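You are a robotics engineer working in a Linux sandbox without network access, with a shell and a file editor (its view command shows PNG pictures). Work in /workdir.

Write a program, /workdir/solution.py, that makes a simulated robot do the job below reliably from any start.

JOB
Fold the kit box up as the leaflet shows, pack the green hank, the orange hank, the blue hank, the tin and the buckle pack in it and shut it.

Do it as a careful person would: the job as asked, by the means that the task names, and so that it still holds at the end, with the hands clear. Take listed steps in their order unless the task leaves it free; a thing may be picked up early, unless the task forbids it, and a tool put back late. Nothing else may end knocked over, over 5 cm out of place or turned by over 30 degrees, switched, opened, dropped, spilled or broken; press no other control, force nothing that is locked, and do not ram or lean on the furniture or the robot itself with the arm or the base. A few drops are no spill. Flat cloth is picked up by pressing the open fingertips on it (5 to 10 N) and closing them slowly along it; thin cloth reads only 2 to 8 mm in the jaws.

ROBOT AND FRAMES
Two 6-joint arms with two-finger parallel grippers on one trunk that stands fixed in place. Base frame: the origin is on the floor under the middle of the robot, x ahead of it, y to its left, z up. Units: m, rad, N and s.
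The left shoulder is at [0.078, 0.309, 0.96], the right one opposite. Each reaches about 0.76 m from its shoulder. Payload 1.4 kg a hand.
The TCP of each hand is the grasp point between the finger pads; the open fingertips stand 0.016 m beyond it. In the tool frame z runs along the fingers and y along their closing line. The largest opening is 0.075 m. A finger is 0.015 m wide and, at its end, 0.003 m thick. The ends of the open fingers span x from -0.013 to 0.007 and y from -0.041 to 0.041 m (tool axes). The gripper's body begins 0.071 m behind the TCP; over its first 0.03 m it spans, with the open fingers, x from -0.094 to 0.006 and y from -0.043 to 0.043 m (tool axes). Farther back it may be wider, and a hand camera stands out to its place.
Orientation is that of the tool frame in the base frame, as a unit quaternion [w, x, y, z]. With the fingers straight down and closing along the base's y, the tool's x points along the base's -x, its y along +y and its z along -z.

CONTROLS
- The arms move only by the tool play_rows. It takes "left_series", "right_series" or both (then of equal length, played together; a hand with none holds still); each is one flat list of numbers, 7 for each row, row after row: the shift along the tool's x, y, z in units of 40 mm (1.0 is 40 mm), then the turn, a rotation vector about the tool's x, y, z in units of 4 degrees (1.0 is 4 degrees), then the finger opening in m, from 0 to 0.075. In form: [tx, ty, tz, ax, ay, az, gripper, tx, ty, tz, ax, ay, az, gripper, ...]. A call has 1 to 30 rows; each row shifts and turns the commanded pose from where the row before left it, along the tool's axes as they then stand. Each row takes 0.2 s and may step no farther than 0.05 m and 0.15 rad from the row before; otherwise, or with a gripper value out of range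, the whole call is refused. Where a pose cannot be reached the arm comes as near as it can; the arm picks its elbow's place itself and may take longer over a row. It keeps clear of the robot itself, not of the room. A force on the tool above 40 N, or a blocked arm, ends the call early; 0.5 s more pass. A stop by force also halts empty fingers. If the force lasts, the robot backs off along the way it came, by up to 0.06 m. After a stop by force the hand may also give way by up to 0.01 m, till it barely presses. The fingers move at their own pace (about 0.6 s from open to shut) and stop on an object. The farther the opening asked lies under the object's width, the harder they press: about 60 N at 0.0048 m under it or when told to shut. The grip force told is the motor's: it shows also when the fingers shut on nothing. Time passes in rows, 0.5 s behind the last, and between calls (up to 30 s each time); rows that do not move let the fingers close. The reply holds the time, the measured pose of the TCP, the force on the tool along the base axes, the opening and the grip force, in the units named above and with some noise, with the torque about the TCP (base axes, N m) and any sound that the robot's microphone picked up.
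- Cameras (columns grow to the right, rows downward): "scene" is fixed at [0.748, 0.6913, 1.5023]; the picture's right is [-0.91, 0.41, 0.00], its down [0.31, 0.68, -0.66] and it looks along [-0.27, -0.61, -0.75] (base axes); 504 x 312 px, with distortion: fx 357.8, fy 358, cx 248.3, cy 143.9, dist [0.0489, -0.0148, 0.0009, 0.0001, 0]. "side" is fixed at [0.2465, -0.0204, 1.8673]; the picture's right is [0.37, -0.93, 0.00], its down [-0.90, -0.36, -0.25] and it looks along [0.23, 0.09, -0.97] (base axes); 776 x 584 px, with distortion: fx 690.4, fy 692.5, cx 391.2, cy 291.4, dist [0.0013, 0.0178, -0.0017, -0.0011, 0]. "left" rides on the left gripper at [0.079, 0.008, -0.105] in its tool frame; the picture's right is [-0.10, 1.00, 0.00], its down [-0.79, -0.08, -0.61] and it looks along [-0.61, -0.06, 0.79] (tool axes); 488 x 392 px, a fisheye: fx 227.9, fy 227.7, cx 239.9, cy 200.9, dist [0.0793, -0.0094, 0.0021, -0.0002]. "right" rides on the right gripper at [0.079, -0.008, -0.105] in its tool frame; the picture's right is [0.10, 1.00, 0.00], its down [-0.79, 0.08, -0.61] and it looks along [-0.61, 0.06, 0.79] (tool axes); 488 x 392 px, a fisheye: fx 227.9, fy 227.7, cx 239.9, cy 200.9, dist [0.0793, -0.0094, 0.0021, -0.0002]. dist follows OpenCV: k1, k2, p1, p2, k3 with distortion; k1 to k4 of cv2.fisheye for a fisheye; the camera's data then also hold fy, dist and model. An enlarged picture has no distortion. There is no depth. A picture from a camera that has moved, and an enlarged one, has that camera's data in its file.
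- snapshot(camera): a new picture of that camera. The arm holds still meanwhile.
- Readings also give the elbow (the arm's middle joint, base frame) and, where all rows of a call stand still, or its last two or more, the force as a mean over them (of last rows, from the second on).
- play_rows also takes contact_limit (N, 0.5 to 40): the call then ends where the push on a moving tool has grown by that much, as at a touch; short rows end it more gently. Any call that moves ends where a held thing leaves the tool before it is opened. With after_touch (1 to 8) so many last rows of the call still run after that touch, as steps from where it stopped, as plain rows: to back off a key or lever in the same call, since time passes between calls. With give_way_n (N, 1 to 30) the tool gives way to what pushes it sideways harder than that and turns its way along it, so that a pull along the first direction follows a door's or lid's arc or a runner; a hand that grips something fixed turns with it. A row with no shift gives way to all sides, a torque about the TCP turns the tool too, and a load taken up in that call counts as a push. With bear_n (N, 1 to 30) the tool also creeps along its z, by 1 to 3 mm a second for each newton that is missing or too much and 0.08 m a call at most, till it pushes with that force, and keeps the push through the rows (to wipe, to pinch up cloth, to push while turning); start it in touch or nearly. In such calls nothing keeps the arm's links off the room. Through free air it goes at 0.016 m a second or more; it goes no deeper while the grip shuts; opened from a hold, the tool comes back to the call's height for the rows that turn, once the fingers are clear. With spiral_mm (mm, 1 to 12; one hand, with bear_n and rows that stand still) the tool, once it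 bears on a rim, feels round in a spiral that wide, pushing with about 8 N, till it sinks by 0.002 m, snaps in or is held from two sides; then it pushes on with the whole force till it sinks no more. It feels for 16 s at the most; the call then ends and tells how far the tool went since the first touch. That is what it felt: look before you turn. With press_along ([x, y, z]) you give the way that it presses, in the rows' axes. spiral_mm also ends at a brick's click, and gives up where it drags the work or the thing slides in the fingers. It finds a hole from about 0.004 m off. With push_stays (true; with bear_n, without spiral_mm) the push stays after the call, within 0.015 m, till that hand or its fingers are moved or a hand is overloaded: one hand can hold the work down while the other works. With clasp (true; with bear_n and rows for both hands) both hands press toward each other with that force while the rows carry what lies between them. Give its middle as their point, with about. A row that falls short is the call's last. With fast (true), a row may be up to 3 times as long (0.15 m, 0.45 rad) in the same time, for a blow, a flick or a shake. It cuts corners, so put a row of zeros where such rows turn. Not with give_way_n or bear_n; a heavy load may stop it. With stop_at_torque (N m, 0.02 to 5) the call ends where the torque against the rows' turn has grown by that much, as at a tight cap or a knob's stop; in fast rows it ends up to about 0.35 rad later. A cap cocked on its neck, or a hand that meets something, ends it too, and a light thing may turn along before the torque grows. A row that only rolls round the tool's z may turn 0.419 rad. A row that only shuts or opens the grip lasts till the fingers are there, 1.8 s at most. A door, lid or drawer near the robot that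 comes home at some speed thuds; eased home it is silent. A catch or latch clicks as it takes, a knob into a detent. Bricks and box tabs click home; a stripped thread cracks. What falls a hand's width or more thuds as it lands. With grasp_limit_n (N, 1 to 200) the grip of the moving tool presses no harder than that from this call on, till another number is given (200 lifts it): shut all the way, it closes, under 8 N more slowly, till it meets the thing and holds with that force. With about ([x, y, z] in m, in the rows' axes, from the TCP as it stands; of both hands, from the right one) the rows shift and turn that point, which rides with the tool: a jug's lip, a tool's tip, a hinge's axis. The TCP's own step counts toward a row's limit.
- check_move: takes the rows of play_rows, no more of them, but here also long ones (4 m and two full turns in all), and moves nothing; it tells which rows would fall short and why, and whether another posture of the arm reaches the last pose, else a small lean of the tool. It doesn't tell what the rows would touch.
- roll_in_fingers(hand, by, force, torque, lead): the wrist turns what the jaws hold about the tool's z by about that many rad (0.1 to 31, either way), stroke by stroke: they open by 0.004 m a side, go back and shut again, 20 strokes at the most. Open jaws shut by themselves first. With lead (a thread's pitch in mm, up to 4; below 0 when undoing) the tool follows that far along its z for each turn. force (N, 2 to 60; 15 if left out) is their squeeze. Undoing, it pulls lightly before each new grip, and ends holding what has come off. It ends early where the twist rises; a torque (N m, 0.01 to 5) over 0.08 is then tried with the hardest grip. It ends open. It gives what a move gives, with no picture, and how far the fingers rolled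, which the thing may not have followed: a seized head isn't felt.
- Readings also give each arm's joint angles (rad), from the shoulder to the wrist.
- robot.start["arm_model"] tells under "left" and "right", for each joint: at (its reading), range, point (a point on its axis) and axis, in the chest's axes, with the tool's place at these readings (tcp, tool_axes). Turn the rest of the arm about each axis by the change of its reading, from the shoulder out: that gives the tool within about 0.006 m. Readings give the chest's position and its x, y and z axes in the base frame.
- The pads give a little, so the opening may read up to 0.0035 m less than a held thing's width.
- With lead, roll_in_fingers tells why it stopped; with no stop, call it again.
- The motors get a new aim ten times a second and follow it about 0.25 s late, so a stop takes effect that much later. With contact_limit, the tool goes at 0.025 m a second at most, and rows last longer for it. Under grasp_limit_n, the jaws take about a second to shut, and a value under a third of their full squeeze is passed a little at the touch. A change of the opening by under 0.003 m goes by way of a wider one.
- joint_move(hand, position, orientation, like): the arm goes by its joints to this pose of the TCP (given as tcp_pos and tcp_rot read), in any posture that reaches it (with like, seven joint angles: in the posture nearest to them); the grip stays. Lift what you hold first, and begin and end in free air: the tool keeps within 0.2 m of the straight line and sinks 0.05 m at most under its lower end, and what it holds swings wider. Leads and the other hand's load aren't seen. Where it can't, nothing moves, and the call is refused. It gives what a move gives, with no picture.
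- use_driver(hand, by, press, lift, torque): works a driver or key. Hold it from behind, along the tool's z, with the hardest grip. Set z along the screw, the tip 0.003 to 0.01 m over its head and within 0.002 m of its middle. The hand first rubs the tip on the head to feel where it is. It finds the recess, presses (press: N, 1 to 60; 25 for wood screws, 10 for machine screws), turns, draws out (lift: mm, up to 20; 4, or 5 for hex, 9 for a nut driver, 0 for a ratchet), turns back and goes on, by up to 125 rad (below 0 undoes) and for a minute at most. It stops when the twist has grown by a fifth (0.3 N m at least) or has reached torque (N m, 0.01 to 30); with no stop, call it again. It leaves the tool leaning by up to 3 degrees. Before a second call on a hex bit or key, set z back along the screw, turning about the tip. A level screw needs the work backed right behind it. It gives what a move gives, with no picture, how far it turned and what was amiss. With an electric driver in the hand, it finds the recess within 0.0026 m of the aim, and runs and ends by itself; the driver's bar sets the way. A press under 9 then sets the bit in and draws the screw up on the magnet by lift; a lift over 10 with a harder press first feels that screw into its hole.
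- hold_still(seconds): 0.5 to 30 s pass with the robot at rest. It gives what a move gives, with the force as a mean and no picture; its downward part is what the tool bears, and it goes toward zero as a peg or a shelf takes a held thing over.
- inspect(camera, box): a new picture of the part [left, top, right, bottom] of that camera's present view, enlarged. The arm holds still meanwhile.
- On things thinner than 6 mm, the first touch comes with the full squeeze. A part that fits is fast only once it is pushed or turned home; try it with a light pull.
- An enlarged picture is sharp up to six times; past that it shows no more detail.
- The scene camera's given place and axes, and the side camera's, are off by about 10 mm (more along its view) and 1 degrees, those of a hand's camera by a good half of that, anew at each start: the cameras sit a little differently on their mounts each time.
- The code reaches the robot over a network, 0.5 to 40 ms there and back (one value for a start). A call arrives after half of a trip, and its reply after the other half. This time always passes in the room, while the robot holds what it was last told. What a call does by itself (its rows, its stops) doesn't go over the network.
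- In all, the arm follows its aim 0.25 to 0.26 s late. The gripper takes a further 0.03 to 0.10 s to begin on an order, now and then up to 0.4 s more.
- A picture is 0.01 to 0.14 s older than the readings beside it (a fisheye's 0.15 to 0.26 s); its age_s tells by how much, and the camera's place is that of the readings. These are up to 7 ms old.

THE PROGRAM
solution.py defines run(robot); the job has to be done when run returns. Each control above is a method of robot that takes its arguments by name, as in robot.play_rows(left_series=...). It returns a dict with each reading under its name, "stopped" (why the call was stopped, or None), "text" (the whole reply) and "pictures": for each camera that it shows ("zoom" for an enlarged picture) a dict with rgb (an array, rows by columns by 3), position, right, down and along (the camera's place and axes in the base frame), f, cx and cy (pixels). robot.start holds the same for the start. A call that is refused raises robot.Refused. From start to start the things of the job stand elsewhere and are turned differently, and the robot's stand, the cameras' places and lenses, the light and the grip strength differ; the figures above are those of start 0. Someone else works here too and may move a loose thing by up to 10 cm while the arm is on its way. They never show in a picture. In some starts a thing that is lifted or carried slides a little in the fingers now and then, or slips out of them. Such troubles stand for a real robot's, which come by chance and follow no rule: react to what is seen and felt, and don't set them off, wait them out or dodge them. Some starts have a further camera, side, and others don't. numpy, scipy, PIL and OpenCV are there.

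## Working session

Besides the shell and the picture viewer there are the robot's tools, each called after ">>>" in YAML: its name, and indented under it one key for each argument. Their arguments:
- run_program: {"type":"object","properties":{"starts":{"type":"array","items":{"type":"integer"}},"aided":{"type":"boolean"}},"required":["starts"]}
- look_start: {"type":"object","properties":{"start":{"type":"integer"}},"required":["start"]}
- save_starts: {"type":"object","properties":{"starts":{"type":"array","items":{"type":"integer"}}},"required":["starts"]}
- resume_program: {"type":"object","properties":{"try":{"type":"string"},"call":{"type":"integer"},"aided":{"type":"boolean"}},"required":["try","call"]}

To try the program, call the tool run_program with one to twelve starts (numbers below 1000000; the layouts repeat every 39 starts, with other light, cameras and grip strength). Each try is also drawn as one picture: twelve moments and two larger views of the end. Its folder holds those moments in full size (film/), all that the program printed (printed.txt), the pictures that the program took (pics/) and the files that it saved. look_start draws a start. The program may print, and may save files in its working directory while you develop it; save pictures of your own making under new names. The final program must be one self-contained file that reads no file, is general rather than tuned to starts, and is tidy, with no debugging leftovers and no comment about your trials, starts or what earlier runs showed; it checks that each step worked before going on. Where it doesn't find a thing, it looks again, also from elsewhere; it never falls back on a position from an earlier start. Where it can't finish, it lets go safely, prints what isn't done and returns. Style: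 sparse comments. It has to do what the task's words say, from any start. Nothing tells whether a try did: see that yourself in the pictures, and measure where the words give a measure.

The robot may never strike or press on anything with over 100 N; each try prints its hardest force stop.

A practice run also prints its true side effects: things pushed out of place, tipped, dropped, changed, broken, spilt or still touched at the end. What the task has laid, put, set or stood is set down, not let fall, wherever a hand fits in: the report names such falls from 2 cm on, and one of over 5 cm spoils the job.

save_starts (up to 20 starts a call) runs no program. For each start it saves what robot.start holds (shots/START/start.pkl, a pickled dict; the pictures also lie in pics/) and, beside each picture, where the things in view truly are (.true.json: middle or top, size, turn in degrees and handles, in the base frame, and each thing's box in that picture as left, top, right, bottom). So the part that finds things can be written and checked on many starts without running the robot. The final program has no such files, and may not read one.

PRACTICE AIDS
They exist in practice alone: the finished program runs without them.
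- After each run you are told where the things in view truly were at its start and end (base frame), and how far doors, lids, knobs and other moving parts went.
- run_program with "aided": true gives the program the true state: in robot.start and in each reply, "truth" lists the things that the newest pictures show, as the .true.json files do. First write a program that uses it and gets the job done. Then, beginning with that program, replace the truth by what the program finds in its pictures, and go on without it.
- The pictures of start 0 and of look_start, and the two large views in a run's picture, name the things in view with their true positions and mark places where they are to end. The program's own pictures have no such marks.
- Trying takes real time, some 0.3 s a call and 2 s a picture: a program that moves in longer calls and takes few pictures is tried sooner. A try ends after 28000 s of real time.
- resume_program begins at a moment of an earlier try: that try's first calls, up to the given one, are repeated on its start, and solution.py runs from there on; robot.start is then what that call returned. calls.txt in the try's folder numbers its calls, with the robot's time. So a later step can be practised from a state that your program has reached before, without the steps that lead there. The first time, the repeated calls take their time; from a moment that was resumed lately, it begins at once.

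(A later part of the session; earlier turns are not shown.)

```bash
cd /workdir; ls -la src dev; wc -l src/*
```

```text
dev:
total 124
drwxr-xr-x 3 agent agent  4096 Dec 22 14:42 .
drwxr-xr-x 8 agent agent  4096 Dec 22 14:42 ..
drwxr-xr-x 2 agent agent  4096 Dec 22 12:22 __pycache__
-rw-r--r-- 1 agent agent  3487 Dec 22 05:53 base.py
-rw-r--r-- 1 agent agent 12732 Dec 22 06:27 core.py
-rw-r--r-- 1 agent agent   717 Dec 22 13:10 dry.py
-rw-r--r-- 1 agent agent  3874 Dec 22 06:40 exp.py
-rw-r--r-- 1 agent agent  1130 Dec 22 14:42 fake.py
-rw-r--r-- 1 agent agent  5257 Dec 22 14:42 h.py
-rw-r--r-- 1 agent agent   539 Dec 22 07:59 last.py
-rw-r--r-- 1 agent agent   367 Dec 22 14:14 ld.py
-rwxr-xr-x 1 agent agent   336 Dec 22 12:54 lg.sh
-rw-r--r-- 1 agent agent   166 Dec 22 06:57 lib.py
-rw-r--r-- 1 agent agent  2010 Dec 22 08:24 mock.py
-rw-r--r-- 1 agent agent  4484 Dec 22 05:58 model.py
-rw-r--r-- 1 agent agent  6051 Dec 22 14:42 scenes.pkl
-rw-r--r-- 1 agent agent   290 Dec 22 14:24 sv.py
-rw-r--r-- 1 agent agent   447 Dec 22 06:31 t1.py
-rw-r--r-- 1 agent agent   906 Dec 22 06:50 t2.py
-rw-r--r-- 1 agent agent  1186 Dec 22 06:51 t3.py
-rw-r--r-- 1 agent agent   820 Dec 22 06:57 t4.py
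-rw-r--r-- 1 agent agent   775 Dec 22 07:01 t5.py
-rw-r--r-- 1 agent agent   527 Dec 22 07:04 t6.py
-rw-r--r-- 1 agent agent  1037 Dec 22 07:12 t7.py
-rw-r--r-- 1 agent agent   962 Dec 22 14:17 top.py

src:
total 112
drwxr-xr-x 2 agent agent  4096 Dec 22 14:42 .
drwxr-xr-x 8 agent agent  4096 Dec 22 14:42 ..
-rw-r--r-- 1 agent agent  7153 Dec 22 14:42 a_geometry.py
-rw-r--r-- 1 agent agent  4815 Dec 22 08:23 b_box.py
-rw-r--r-- 1 agent agent 15146 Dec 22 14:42 c_world.py
-rw-r--r-- 1 agent agent  9105 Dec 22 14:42 c_x_scene.py
-rw-r--r-- 1 agent agent 14237 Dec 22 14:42 d_rig.py
-rw-r--r-- 1 agent agent 31824 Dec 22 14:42 f_fold.py
-rw-r--r-- 1 agent agent 11600 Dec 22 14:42 g_job.py
  188 src/a_geometry.py
  106 src/b_box.py
  312 src/c_world.py
  175 src/c_x_scene.py
  271 src/d_rig.py
  609 src/f_fold.py
  241 src/g_job.py
 1902 total
```

```bash
cd /workdir; cat src/a_geometry.py src/b_box.py src/c_world.py
```

```text
"""Folds the kit box, packs it and shuts it."""
import itertools
from collections import namedtuple
from contextlib import contextmanager
from functools import partial

import cv2
import numpy as np
from scipy.spatial.distance import cdist
from scipy.spatial.transform import Rotation

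rad, deg, norm = np.radians, np.degrees, np.linalg.norm
EX, EY, EZ = np.eye(3)
HANDS = ("left", "right")
JOINTS = [0, 1, 3, 4, 5, 6]
TABLE = 0.74
TIP = 0.016
OPEN = 0.075


class Trouble(Exception):
    pass


class Stopped(Trouble):
    pass


class Lost(Trouble):
    pass


def mm(a):
    return np.array(a, float) / 1000


def unit(v):
    v = np.asarray(v, float)
    return v / (norm(v, axis=-1, keepdims=True) + 1e-12)


def skew(v):
    return np.array([[0, -v[2], v[1]], [v[2], 0, -v[0]], [-v[1], v[0], 0]])


def expm(v):
    return cv2.Rodrigues(np.asarray(v, float))[0]


def logm(R):
    return Rotation.from_matrix(R).as_rotvec()


def turn(axis, degrees):
    return expm(unit(axis) * rad(degrees))


def turns(axis, angles):
    K, a = skew(axis), np.asarray(angles)[..., None, None]
    return np.eye(3) + np.sin(a) * K + (1 - np.cos(a)) * (K @ K)


def axes(z, y):
    z = unit(z)
    y = unit(y - z * np.dot(y, z))
    return np.c_[np.cross(y, z), y, z]


def wrap(a):
    return (a + np.pi) % (2 * np.pi) - np.pi


def hand_spheres(width):
    """Centre and radius of the spheres that cover a hand, in its tool frame."""
    rows = [(x, y, -90, 27) for x in (-70, -18) for y in (-29, 29)]
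    rows += [(-45, 0, -125, 36), (81, 0, -108, 26), (50, 0, -115, 14), (20, 0, -120, 12)]
    for x, y, z, r in ((-38, 12, -56, 17), (-10, 11, -45, 15), (-8, 5, -20, 12), (-4, 2, -3, 9), (-3, 1.5, 10, 6)):
        rows += [(x, side * (width * 500 + y), z, r) for side in (-1, 1)]
    return mm(rows)


class Arm:
    """Kinematics of one arm as its motors read."""

    def __init__(self, model, chest):
        self.q0 = np.array(model["at"])[JOINTS]
        self.limits = np.array(model["range"])[JOINTS]
        self.points = np.array(model["point"])[JOINTS] + chest
        self.axes = unit(np.array(model["axis"])[JOINTS])
        self.p = np.array(model["tcp"]) + chest
        u, _, v = np.linalg.svd(np.array(model["tool_axes"]).T)
        self.R = u @ v
        P, A = self.points, self.axes
        self.out = unit(np.cross(A[1], EZ))
        self.wrist = P[5] + A[5] * (A[5] @ (P[4] - P[5]))
        fore = unit(P[3] - P[2])
        bow = P[2] + 0.06 * turn(A[1], -76) @ fore
        nose = unit(P[4] - self.wrist)
        self.body = [(1, P[1] + (P[2] - P[1]) * s, 0.042) for s in (0.3, 0.55, 0.8)]
        self.body += [(2, P[2], 0.055), (2, bow, 0.055)]
        self.body += [(2, bow + (P[3] - bow) * s, 0.038) for s in (0.25, 0.45, 0.65)]
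        self.body += [(2, P[3] - fore * 0.028 + np.cross(fore, A[1]) * 0.045, 0.04), (2, P[3], 0.047)]
        self.body += [(3, self.wrist + nose * 0.068, 0.035), (3, (P[3] + self.wrist) / 2 + nose * 0.05, 0.034),
                      (4, self.wrist, 0.038)]

    def fk(self, q, full=False):
        R, t, P, A = np.eye(3), np.zeros(3), [], []
        for point, axis, angle in zip(self.points, self.axes, q - self.q0):
            P.append(R @ point + t)
            A.append(R @ axis)
            E = expm(axis * angle)
            t, R = t + R @ (point - E @ point), R @ E
        pose = R @ self.p + t, R @ self.R
        return (*pose, np.array(P), np.array(A)) if full else pose

    def jacobian(self, q):
        p, R, P, A = self.fk(q, True)
        return p, R, np.vstack([np.cross(A, p - P).T, A.T])

    def ik(self, p, R):
        """Joint angles for many poses, and how far each stays inside the joints' ranges (rad)."""
        p, R = np.reshape(p, (-1, 3)), np.reshape(R, (-1, 3, 3))
        P, A = self.points, self.axes
        wrist = p + R @ (self.R.T @ (self.wrist - self.p)) - P[0]
        swing = wrap(np.arctan2(wrist[:, 1], wrist[:, 0]) - np.arctan2(self.out[1], self.out[0]))
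        back = turns(EZ, -swing)
        M = back @ R @ self.R.T

        def flat(v):
            return v @ self.out + 1j * v[..., 2]

        z = M @ A[5]
        side = A[1] @ np.cross(A[4], A[5])
        d5 = (np.arcsin(np.clip(z @ A[1], -1, 1)) - np.arcsin(A[1] @ A[5])) * np.sign(side)
        E5 = turns(A[4], d5)
        pitch = -np.angle(flat(z) / flat(E5 @ A[5]))
        rest = (turns(A[1], pitch) @ E5).transpose(0, 2, 1) @ M @ A[4]
        d6 = np.arctan2(np.cross(A[4], rest) @ A[5], rest @ A[4])
        goal = flat(np.einsum("nij,nj->ni", back, wrist) + P[0] - P[1]) - flat(self.wrist - P[3]) * np.exp(-1j * pitch)
        upper, fore = flat(P[2] - P[1]), flat(P[3] - P[2])
        cos = (abs(goal) ** 2 - abs(upper) ** 2 - abs(fore) ** 2) / (2 * abs(upper) * abs(fore))
        d3 = np.arccos(cos.clip(-1, 1)) + np.angle(fore / upper)
        d2 = -np.angle(goal / (upper + fore * np.exp(-1j * d3)))
        middle = self.limits.mean(1)
        q = middle + wrap(self.q0 + np.c_[swing * A[0][2], d2, d3, pitch - d2 - d3, d5, d6] - middle)
        room = np.minimum(q - self.limits[:, 0], self.limits[:, 1] - q).min(1)
        return q, np.minimum(room, np.where(cos < 1, np.arccos(cos.clip(-1, 1)), 1 - cos) - 0.3)

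    def refine(self, p, R, q):
        for _ in range(20):
            a, B, J = self.jacobian(q)
            miss = np.r_[p - a, 0.2 * logm(R @ B.T)]
            if norm(miss) < 5e-5:
                break
            J[3:] *= 0.2
            q = q + J.T @ np.linalg.solve(J @ J.T + 1e-4 * np.eye(6), miss)
        return q

    def spheres(self, Q, width=OPEN, laden=False):
        """Centres (pose, sphere, 3) and radii of the spheres that cover the arm and its hand."""
        Q = np.reshape(Q, (-1, 6)) - self.q0
        R, t, links = np.eye(3), np.zeros(3), []
        for point, axis, angles in zip(self.points, self.axes, Q.T):
            E = turns(axis, angles)
            t, R = t + (R @ (point - E @ point)[..., None])[..., 0], R @ E
            links.append((R, t))
        hand = np.vstack([hand_spheres(width), mm([(x, 0, 4, 14) for x in (-33, 0, 33)])[:3 * laden]])
        parts = self.body + [(5, self.p + self.R @ s[:3], s[3]) for s in hand]
        return np.stack([links[k][0] @ c + links[k][1] for k, c, _ in parts], 1), np.array([r for *_, r in parts])


def project(camera, points):
    view = np.array([camera["right"], camera["down"], camera["along"]])
    x, y, z = np.moveaxis((np.asarray(points, float) - camera["position"]) @ view.T, -1, 0)
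    k = camera.get("dist")
    if camera.get("model") == "fisheye":
        r = np.hypot(x, y) + 1e-12
        a = np.arctan2(r, z)
        scale = a * np.polyval([k[3], k[2], k[1], k[0], 1], a * a) / r
        u, v = x * scale, y * scale
    else:
        u, v = x / np.maximum(z, 1e-3), y / np.maximum(z, 1e-3)
        if k is not None:
            r2 = np.minimum(u * u + v * v, 2)
            g = np.polyval([k[4], k[1], k[0], 1], r2)
            u, v = (u * g + 2 * k[2] * u * v + k[3] * (r2 + 2 * u * u),
                    v * g + k[2] * (r2 + 2 * v * v) + 2 * k[3] * u * v)
    return np.stack([camera["f"] * u + camera["cx"], camera.get("fy", camera["f"]) * v + camera["cy"]], -1)


# The blank, in its own frame: the origin under the middle of the base, y toward the lid.
CARD = 0.003
Panel = namedtuple("Panel", "parent pivot axis outline")


def cut_panels():
    def panel(parent, pivot, axis, outline):
        return Panel(parent, np.r_[mm(pivot), CARD / 2], np.r_[axis, 0.0], mm(outline))

    def mirrored(half):
        return half + [(-x, y) for x, y in half[::-1]]

    tabs = [(39, -193), (41, -196), (71, -196), (73, -193), (96, -193), (98.6, -141.4)]
    panels = {
        "base": panel(None, (0, 0), (0, 0), mirrored([(101.5, -81.5), (101.5, 81.5)])),
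        "front wall": panel("base", (0, -81.5), (-1, 0), mirrored([(103, -135.5), (103, -81.5)])),
        "wall top": panel("front wall", (0, -134.5), (-1, 0), mirrored([(98.6, -141.4), (98.8, -134.5)])),
        "inner wall": panel("wall top", (0, -141.4), (-1, 0), mirrored(tabs)),
        "back wall": panel("base", (0, 81.5), (1, 0), mirrored([(101.5, 81.5), (101.5, 135.5)])),
        "lid": panel("back wall", (0, 134.5), (1, 0), mirrored([(98, 134.5), (98, 289)])),
        "flap": panel("lid", (0, 287.6), (1, 0), mirrored([(92.6, 287.6), (80.6, 333)]))}
    side = np.array([(101.5, -79), (154.5, -79), (154.5, 79), (101.5, 79)])
    ear = np.array([(105, 78.3), (153, 78.3), (153, 118.5), (143, 138.2), (105, 138.2)])
    wing = np.array([(97, 141.3), (106, 143), (115.2, 149), (124.5, 159.5), (133.3, 173.5), (142, 190.8),
                     (142, 263.9), (97, 281)])
    for s, word in ((-1, "left"), (1, "right")):
        panels[f"{word} side"] = panel("base", (s * 101.5, 0), (0, -s), side * [s, 1])
        panels[f"{word} front ear"] = panel(f"{word} side", (0, -78.3), (-1, 0), ear * [s, -1])
        panels[f"{word} back ear"] = panel(f"{word} side", (0, 78.3), (1, 0), ear * [s, 1])
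        panels[f"{word} wing"] = panel("lid", (s * 97, 0), (0, -s), wing * [s, 1])
    return panels


def rim(outline, step=0.006):
    """Points along an outline, each with its outward direction."""
    ends = np.roll(outline, -1, 0)
    sense = np.sign(np.sum(outline[:, 0] * ends[:, 1] - outline[:, 1] * ends[:, 0]))
    rows = []
    for a, b in zip(outline, ends):
        length, d = norm(b - a), unit(b - a)
        if length > 0.008:
            n = max(1, int(length / step))
            along = 0.002 + (np.arange(n) + 0.5) / n * (length - 0.004)
            rows += [(*(a + d * s), sense * d[1], -sense * d[0]) for s in along]
    return np.array(rows)


def ring(outline, step=0.03):
    sides = zip(outline, np.roll(outline, -1, 0))
    points = np.vstack([np.linspace(a, b, int(norm(b - a) / step) + 1, endpoint=False) for a, b in sides])
    return np.c_[points, np.full(len(points), CARD / 2)]


PANELS = cut_panels()
CREASES = list(PANELS)[1:]
RIMS = {name: rim(p.outline) for name, p in PANELS.items()}
RINGS = {name: ring(p.outline) for name, p in PANELS.items()}
HULLS = {name: cv2.convexHull(p.outline.astype(np.float32))[:, 0].astype(float) for name, p in PANELS.items()}


def fold(angles, R=np.eye(3), t=np.zeros(3)):
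    """Each panel's turn and shift for these crease angles (degrees), with the base at R, t."""
    places = {"base": (R, t)}
    for name in CREASES:
        panel = PANELS[name]
        R, t = places[panel.parent]
        E = turn(panel.axis, angles.get(name, 0))
        places[name] = R @ E, t + R @ (panel.pivot - E @ panel.pivot)
    return places


def inside(hull, points):
    d = np.roll(hull, -1, 0) - hull
    return (d[:, 0] * (points[:, None, 1] - hull[:, 1]) >= d[:, 1] * (points[:, None, 0] - hull[:, 0])).all(1)


def cast(places, eye, points):
    """The nearest panel on each ray from the eye through a point, and its distance as a share of the point's."""
    share, who = np.full(len(points), np.inf), np.full(len(points), -1)
    for i, (name, (R, t)) in enumerate(places.items()):
        e, rays = R.T @ (eye - t), (points - eye) @ R
        for z in (0, CARD):
            s = (z - e[2]) / (rays[:, 2] + 1e-12)
            hit = (s > 0) & (s < share) & inside(HULLS[name], e[:2] + s[:, None] * rays[:, :2])
            share[hit], who[hit] = s[hit], i
    return who, share


def slabs(places):
    """The panels as blocks: axes, middle and half sizes."""
    blocks = []
    for name, (R, t) in places.items():
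        low, high = np.r_[PANELS[name].outline.min(0), 0], np.r_[PANELS[name].outline.max(0), CARD]
        blocks.append((R, R @ (low + high) / 2 + t, (high - low) / 2))
    return blocks


def gaps(blocks, centres, radii):
    """For each pose, the least gap between its spheres and the blocks."""
    gap = np.full(len(centres), 1.0)
    for R, middle, half in blocks:
        d = abs((centres - middle) @ R) - half
        gap = np.minimum(gap, (norm(np.maximum(d, 0), axis=-1) + np.minimum(d.max(-1), 0) - radii).min(-1))
    return gap


ARM_ERRORS = 22
BOX = 2 * ARM_ERRORS
APEXES = np.array([[0.0057, -0.0395, TIP], [0.0057, 0.0395, TIP]])


def placed(view, position, A):
    return {**view, "position": position, "right": A[:, 0], "down": A[:, 1], "along": A[:, 2]}


def sample(image, pixels):
    pixels = pixels.astype(np.float32)
    return cv2.remap(image, pixels[..., 0], pixels[..., 1], cv2.INTER_LINEAR)


def balanced(view):
    """The picture in units of the table's white."""
    image = view["rgb"].astype(np.float32)
    light = image.sum(2) + 1
    pale = (np.ptp(image, axis=2) < 0.073 * light) & (light > np.percentile(light, 70))
    return image / (np.median(image[pale], 0) if pale.sum() > 50 else np.float32(200))


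def card_map(image):
    """1 where a balanced picture shows card, -1 where it shows the table, and 0 elsewhere."""
    r, g, b = np.moveaxis(cv2.GaussianBlur(image, (0, 0), 0.8), 2, 0)
    light = (r + g + b) / 3 + 1e-3
    warm, hue = (r - b) / light, (g - b) / (r - b + 1e-6)
    card = (warm > 0.28) & (warm < 0.95) & (hue > 0.3) & (hue < 0.72) & (light > 0.1)
    return card.astype(np.float32) - ((abs(warm) < 0.16) & (light > 0.42))


def uncovered(camera, centres, radii):
    """The pixels that none of these spheres hides."""
    mask = np.ones(camera["rgb"].shape[:2], np.uint8)
    circle = np.exp(2j * np.pi * np.arange(12) / 12)
    for centre, radius in zip(centres, radii):
        ray = unit(centre - camera["position"])
        if ray @ camera["along"] > 0.1:
            side = unit(np.cross(ray, camera["down"]))
            ring = centre + radius * (np.outer(circle.real, side) + np.outer(circle.imag, np.cross(ray, side)))
            cv2.fillPoly(mask, [project(camera, ring).clip(-9999, 9999).astype(np.int32)], 0)
    return mask


def shadow(camera, places):
    """The pixels that the card covers, at half size."""
    mask = np.zeros((np.array(camera["rgb"].shape[:2]) + 1) // 2, np.uint8)
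    rings = [RINGS[name] @ R.T + t for name, (R, t) in places.items()]
    pixels = (project(camera, np.vstack(rings)) * 8).clip(-99999, 99999).astype(np.int32)
    for ring in np.split(pixels, np.cumsum([len(ring) for ring in rings[:-1]])):
        cv2.fillPoly(mask, [ring], 1, shift=4)
    return mask


def find_fingertips(view):
    """Where the open fingers end in their own camera's picture, or None."""
    expected = project(placed(view, view["mount"], view["axes"]), APEXES)
    light, found = view["rgb"].astype(np.float32).max(2), []
    for x, y in expected.astype(int):
        patch = cv2.resize(light[y - 30:y + 45, x - 30:x + 31], None, fx=4, fy=4, interpolation=cv2.INTER_CUBIC)
        level = (np.percentile(patch[-60:], 20) + np.percentile(patch[:120], 30)) / 2
        labels = cv2.connectedComponents((patch < level).astype(np.uint8))[1]
        low = labels[-8:][labels[-8:] > 0]
        if not len(low):
            return None
        rows, columns = np.nonzero(labels == np.bincount(low).argmax())
        top = rows.min()
        if top < 8 or np.ptp(columns[rows < top + 16]) > 48:
            return None
        found.append([(columns[rows < top + 8].mean() + 0.5) / 4 + x - 30.5, top / 4 + y - 30.5])
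    split = np.diff(found - expected, axis=0)[0]
    return np.array(found) if abs(split[0]) < 18 and abs(split[1]) < 4.5 else None


class World:
    """A Kalman filter over both arms' errors, the box's place and its crease angles.

    An arm's errors are its joints' offsets and sag, its foot's shift and tilt, and its camera's shift and tilt.
    """

    def __init__(self, arms):
        self.arms = arms
        arm = [0.01, 0.012, 0.012, 0.04, 0.04, 0.04, *rad([0.08, 0.1, 0.4, 0.7]), *[0.0015] * 3, 0.008, 0.014, 0.004,
               0.004, 0.004, 0.006, *[0.011] * 3]
        self.P = np.diag(np.square(arm * 2 + [0.01, 0.01, 0.03] + [1e-3] * len(CREASES)))
        self.x = np.zeros(len(self.P))

    def errors(self, hand):
        return self.x[HANDS.index(hand) * ARM_ERRORS:][:ARM_ERRORS]

    def weight_moments(self, hand, q):
        p, R, P, A = self.arms[hand].fk(q, True)
        centres = np.array([(P[1] + P[2]) / 2, (P[2] + P[3]) / 2, P[4], P[5], p + R @ [-0.04, 0, -0.09]])
        weights = np.array([13.7, 9.8, 4.4, 3.9, 6.9])
        levers = np.array([weights[j - 1:] @ (centres[j - 1:] - P[j]) for j in (1, 2, 3, 4)])
        return A[1:5, 1] * levers[:, 0] - A[1:5, 0] * levers[:, 1]

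    def tool(self, hand, q, slopes=False):
        """The tool's true pose at these joint readings, and how it moves with the arm's errors."""
        arm, e, moments = self.arms[hand], self.errors(hand), self.weight_moments(hand, q)
        p, R, J = arm.jacobian(q + e[:6] + np.r_[0, e[6:10] * moments, 0])
        E, foot = expm(e[13:16]), arm.points[0]
        p, R = foot + E @ (p - foot) + e[10:13], E @ R
        if not slopes:
            return p, R
        stand = np.eye(6)
        stand[:3, 3:] = -skew(p - foot)
        return p, R, np.hstack([J, J[:, 1:5] * moments, stand])

    def readings(self, hand, p, R, q):
        """The joint readings, near q, at which the tool truly has this pose."""
        limits = self.arms[hand].limits
        for _ in range(30):
            a, B, J = self.tool(hand, q, True)
            miss = np.r_[p - a, 0.2 * logm(R @ B.T)]
            if norm(miss) < 1e-4:
                break
            J = J[:, :6] * np.repeat([1, 0.2], 3)[:, None]
            step = J.T @ np.linalg.solve(J @ J.T + 1e-4 * np.eye(6), miss)
            q = np.clip(q + step * min(1, 0.5 / abs(step).max()), limits[:, 0] + 0.02, limits[:, 1] - 0.02)
        if norm(miss) > 0.008:
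            raise Trouble(f"the {hand} hand cannot reach its aim")
        return q

    def camera(self, view):
        """A hand picture's camera at its true place, and how that place moves with the state."""
        e, k = self.errors(view["hand"]), HANDS.index(view["hand"]) * ARM_ERRORS
        p, R, J = self.tool(view["hand"], view["q"], True)
        position = p + R @ (view["mount"] + e[16:19])
        J[:3] -= skew(position - p) @ J[3:]
        H = np.zeros((6, len(self.x)))
        H[:, k:k + 16], H[:3, k + 16:k + 19], H[3:, k + 19:k + 22] = J, R, R
        return placed(view, position, R @ expm(e[19:22]) @ view["axes"]), H

    def place(self):
        return self.x[BOX:BOX + 3].copy()

    def put(self, place, shift, degrees):
        k = slice(BOX, BOX + 3)
        self.x[k], self.P[k], self.P[:, k] = place, 0, 0
        self.loosen(shift, degrees)

    def frame(self, box=None):
        box = self.x[BOX:] if box is None else box
        return expm(EZ * box[2]), np.array([box[0], box[1], TABLE])

    def angles(self, box=None):
        return dict(zip(CREASES, deg((self.x[BOX:] if box is None else box)[3:])))

    def places(self, box=None):
        return fold(self.angles(box), *self.frame(box))

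    def loosen(self, shift, degrees):
        k = np.arange(BOX, BOX + 3)
        self.P[k, k] += np.square([shift, shift, rad(degrees)])

    def expect(self, crease, degrees, spread):
        i = BOX + 3 + CREASES.index(crease)
        self.P[i], self.P[:, i] = 0, 0
        self.x[i], self.P[i, i] = rad(degrees), rad(spread) ** 2

    def unsettle(self, crease, degrees):
        i = BOX + 3 + CREASES.index(crease)
        self.P[i, i] += rad(degrees) ** 2

    def see_fingertips(self, view):
        found = find_fingertips(view)
        if found is None:
            return

        def expected(e):
            return project(placed(view, view["mount"] + e[:3], expm(e[3:]) @ view["axes"]), APEXES).ravel()

        k, before = HANDS.index(view["hand"]) * ARM_ERRORS + 16, self.x.copy()
        for _ in range(3):
            e, H = self.x[k:k + 6], np.zeros((4, len(self.x)))
            H[:, k:k + 6] = np.array([(expected(e + d) - expected(e)) / 1e-5 for d in np.eye(6) * 1e-5]).T
            gain = self.P @ H.T @ np.linalg.inv(H @ self.P @ H.T + np.eye(4) * 0.16)
            self.x = before + gain @ (found.ravel() - expected(e) + H @ (self.x - before))
        self.P -= gain @ H @ self.P

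    def silhouette(self, camera, box):
        """Points on the card's edges that stand against the table: place, direction, outward normal and panel."""
        places, eye, rows = self.places(box), camera["position"], []
        for i, (name, (R, t)) in enumerate(places.items()):
            at, out, e = RIMS[name][:, :2], RIMS[name][:, 2:], R.T @ (eye - t)
            z = np.where((((e[:2] - at) * out).sum(1) > 0) == (e[2] > CARD / 2), 0, CARD)
            rows.append((np.c_[at, z] @ R.T + t, np.c_[-out[:, 1], out[:, 0], 0 * z] @ R.T,
                         np.c_[out, z / CARD - 0.5] @ R.T, np.full(len(z), i)))
        X, D, out, who = map(np.concatenate, zip(*rows))
        N = unit(np.cross(D, X - eye))
        N *= np.sign((N * out).sum(1))[:, None]
        pixels, size = project(camera, X), np.array(camera["rgb"].shape[1::-1])
        keep = ((pixels > 4) & (pixels < size - 5)).all(1) & (unit(X - eye) @ camera["along"] > 0.2)
        for beside in (0.003, 0.022):
            keep[keep] = cast(places, eye, (X + N * norm(X - eye, axis=1)[:, None] * beside)[keep])[0] < 0
        return X[keep], D[keep], N[keep], who[keep]

    def motion(self, X, who, box):
        """How points on the panels move with the box's place and creases."""
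        places, M = self.places(box), np.zeros((len(X), 3, len(box)))
        M[:, 0, 0] = M[:, 1, 1] = 1
        M[:, :, 2] = np.cross(EZ, X - places["base"][1])
        for i, name in enumerate(PANELS):
            own = who == i
            while name != "base" and own.any():
                panel = PANELS[name]
                R, t = places[panel.parent]
                M[own, :, 3 + CREASES.index(name)] = np.cross(R @ panel.axis, X[own] - R @ panel.pivot - t)
                name = panel.parent
        return M

    def linearised(self, camera, box):
        """The silhouette's pixels, their outward normals, and their shifts with the camera's and the box's state."""
        X, D, N, who = self.silhouette(camera, box)
        pixels = project(camera, X)
        G = np.stack([(project(camera, X + e) - pixels) / 1e-4 for e in np.eye(3) * 1e-4], 2)
        normal = unit(np.einsum("nij,nj->ni", G, D))[:, ::-1] * [1, -1]
        normal *= np.sign(np.einsum("ni,nij,nj->n", normal, G, N))[:, None]
        g = np.einsum("ni,nij->nj", normal, G)
        J = np.c_[-g, -np.cross(X - camera["position"], g), np.einsum("nj,njk->nk", g, self.motion(X, who, box))]
        return pixels, normal, J

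    def varied(self, camera, d):
        A = expm(d[3:6]) @ np.c_[camera["right"], camera["down"], camera["along"]]
        return placed(camera, camera["position"] + d[:3], A), self.x[BOX:] + d[6:]

    def search(self, first, S, labels):
        """The change of the camera's and the box's state that lays the card's shape best over the labels."""
        prior, spread = np.linalg.inv(S), np.sqrt(S.diagonal())

        def score(d):
            camera, box = self.varied(first, d)
            return cv2.sumElems(labels * shadow(camera, self.places(box)))[0] - 25 * np.sqrt(1 + d @ prior @ d)

        d = np.zeros(len(S))
        J = self.linearised(*self.varied(first, d))[2][:, :9]
        if len(J) < 10:
            return d
        root = np.linalg.cholesky(S[:9, :9])
        _, sizes, V = np.linalg.svd(J @ root / np.sqrt(len(J)), full_matrices=False)
        ways = [(size, np.r_[root @ v / size, d[9:]]) for size, v in zip(sizes, V)]
        creases = [(spread[i], np.eye(len(d))[i]) for i in range(9, len(d)) if spread[i] > rad(2)]
        best = score(d)
        for step in (16, 8, 4, 2):
            for _ in range(6):
                before = best
                moves = [[way * step * k for k in (-2, -1, 1, 2)] for size, way in ways if size > step / 8]
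                moves += [[way * rad(step / 2) * k for k in range(-6, 7) if 0 < rad(step / 2) * abs(k) < 4 * size]
                          for size, way in creases]
                for line in moves:
                    best, d = max([(best, d)] + [(score(d + move), d + move) for move in line], key=lambda e: e[0])
                if best < before + 5:
                    break
        return d

    def clash(self, view):
        """The share of the card, as it is believed to lie, in whose place a picture shows the table."""
        camera = self.camera(view)[0]
        labels = (card_map(balanced(view)) * uncovered(camera, *view["arm"]))[::2, ::2]
        labels = labels[shadow(camera, self.places()) > 0]
        return (labels < 0).sum() / max(500, (labels != 0).sum())

    def fit(self, view):
        """Fits the card to a hand picture; gives the share of its silhouette that matched."""
        image = balanced(view)
        brown, light = image[..., 0] - image[..., 2], image.mean(2)
        first, H = self.camera(view)
        clear = uncovered(first, *view["arm"])
        H = np.vstack([H, np.eye(len(self.x))[BOX:]])
        noise = np.diag(np.square([0.0006] * 3 + [0.0025] * 3 + [1e-5] * (len(H) - 6)))
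        d = self.search(first, H @ self.P @ H.T + noise, (card_map(image) * clear)[::2, ::2])
        jump = np.r_[np.zeros(BOX), d[6:]] ** 2
        P = self.P + np.diag(np.where(jump > 4 * self.P.diagonal(), jump, 0))
        S = H @ P @ H.T + noise
        prior = np.linalg.inv(S)
        for reach in (8, 6, 4, 3, 2, 2):
            pixels, normal, J = self.linearised(*self.varied(first, d))
            if len(J) < 25:
                return 0
            offset, found = find_edges(brown, light, pixels, normal, reach)
            seen = sample(clear * np.float32(1), pixels[None])[0] > 0.9
            step = np.zeros(len(d))
            for _ in range(4):
                miss = offset - J @ step
                weight = found * seen / (1 + (miss / (0.3 * reach)) ** 2) / (0.5 * reach) ** 2
                information = J.T @ (J * weight[:, None]) + prior
                step = np.linalg.solve(information, J.T @ (weight * offset) - prior @ d)
            d = d + step
        matched = (found & seen & (abs(miss) < 1)).sum()
        share = matched / max(50, (seen & (sample(light, pixels[None])[0] > 0.3)).sum())
        if share > 0.5:
            gain = P @ H.T @ prior
            self.x = self.x + gain @ d
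            P -= gain @ (S - np.linalg.inv(information)) @ gain.T
            self.P = (P + P.T) / 2
        return share


def find_edges(brown, light, pixels, normal, reach):
    """How far along each normal the card gives way to the table, and whether it does."""
    steps = np.arange(-reach - 4, reach + 4.01, 0.5)
    lines = pixels[:, None] + steps[None, :, None] * normal[:, None]
    B, L = cv2.GaussianBlur(sample(brown, lines), (9, 1), 1.6), sample(light, lines)
    before, after = B[:, 1:-15], B[:, 15:-1]
    drop = (B[:, 6:-10] - B[:, 10:-6]) * ((L[:, 15:-1] > 0.45) & (before > 0.1) & (after < 0.6 * before)) + 1e-6
    best = (drop * (1 - 0.3 * (steps[8:-8] / reach) ** 2)).argmax(1)
    k, i = best.clip(1, drop.shape[1] - 2), np.arange(len(best))
    a, b, c = drop[i, k - 1], drop[i, k], drop[i, k + 1]
    return steps[k + 8] + 0.5 * np.clip(0.5 * (a - c) / (a - 2 * b + c - 1e-9), -1, 1), (b > 0.04) & (best == k)
```

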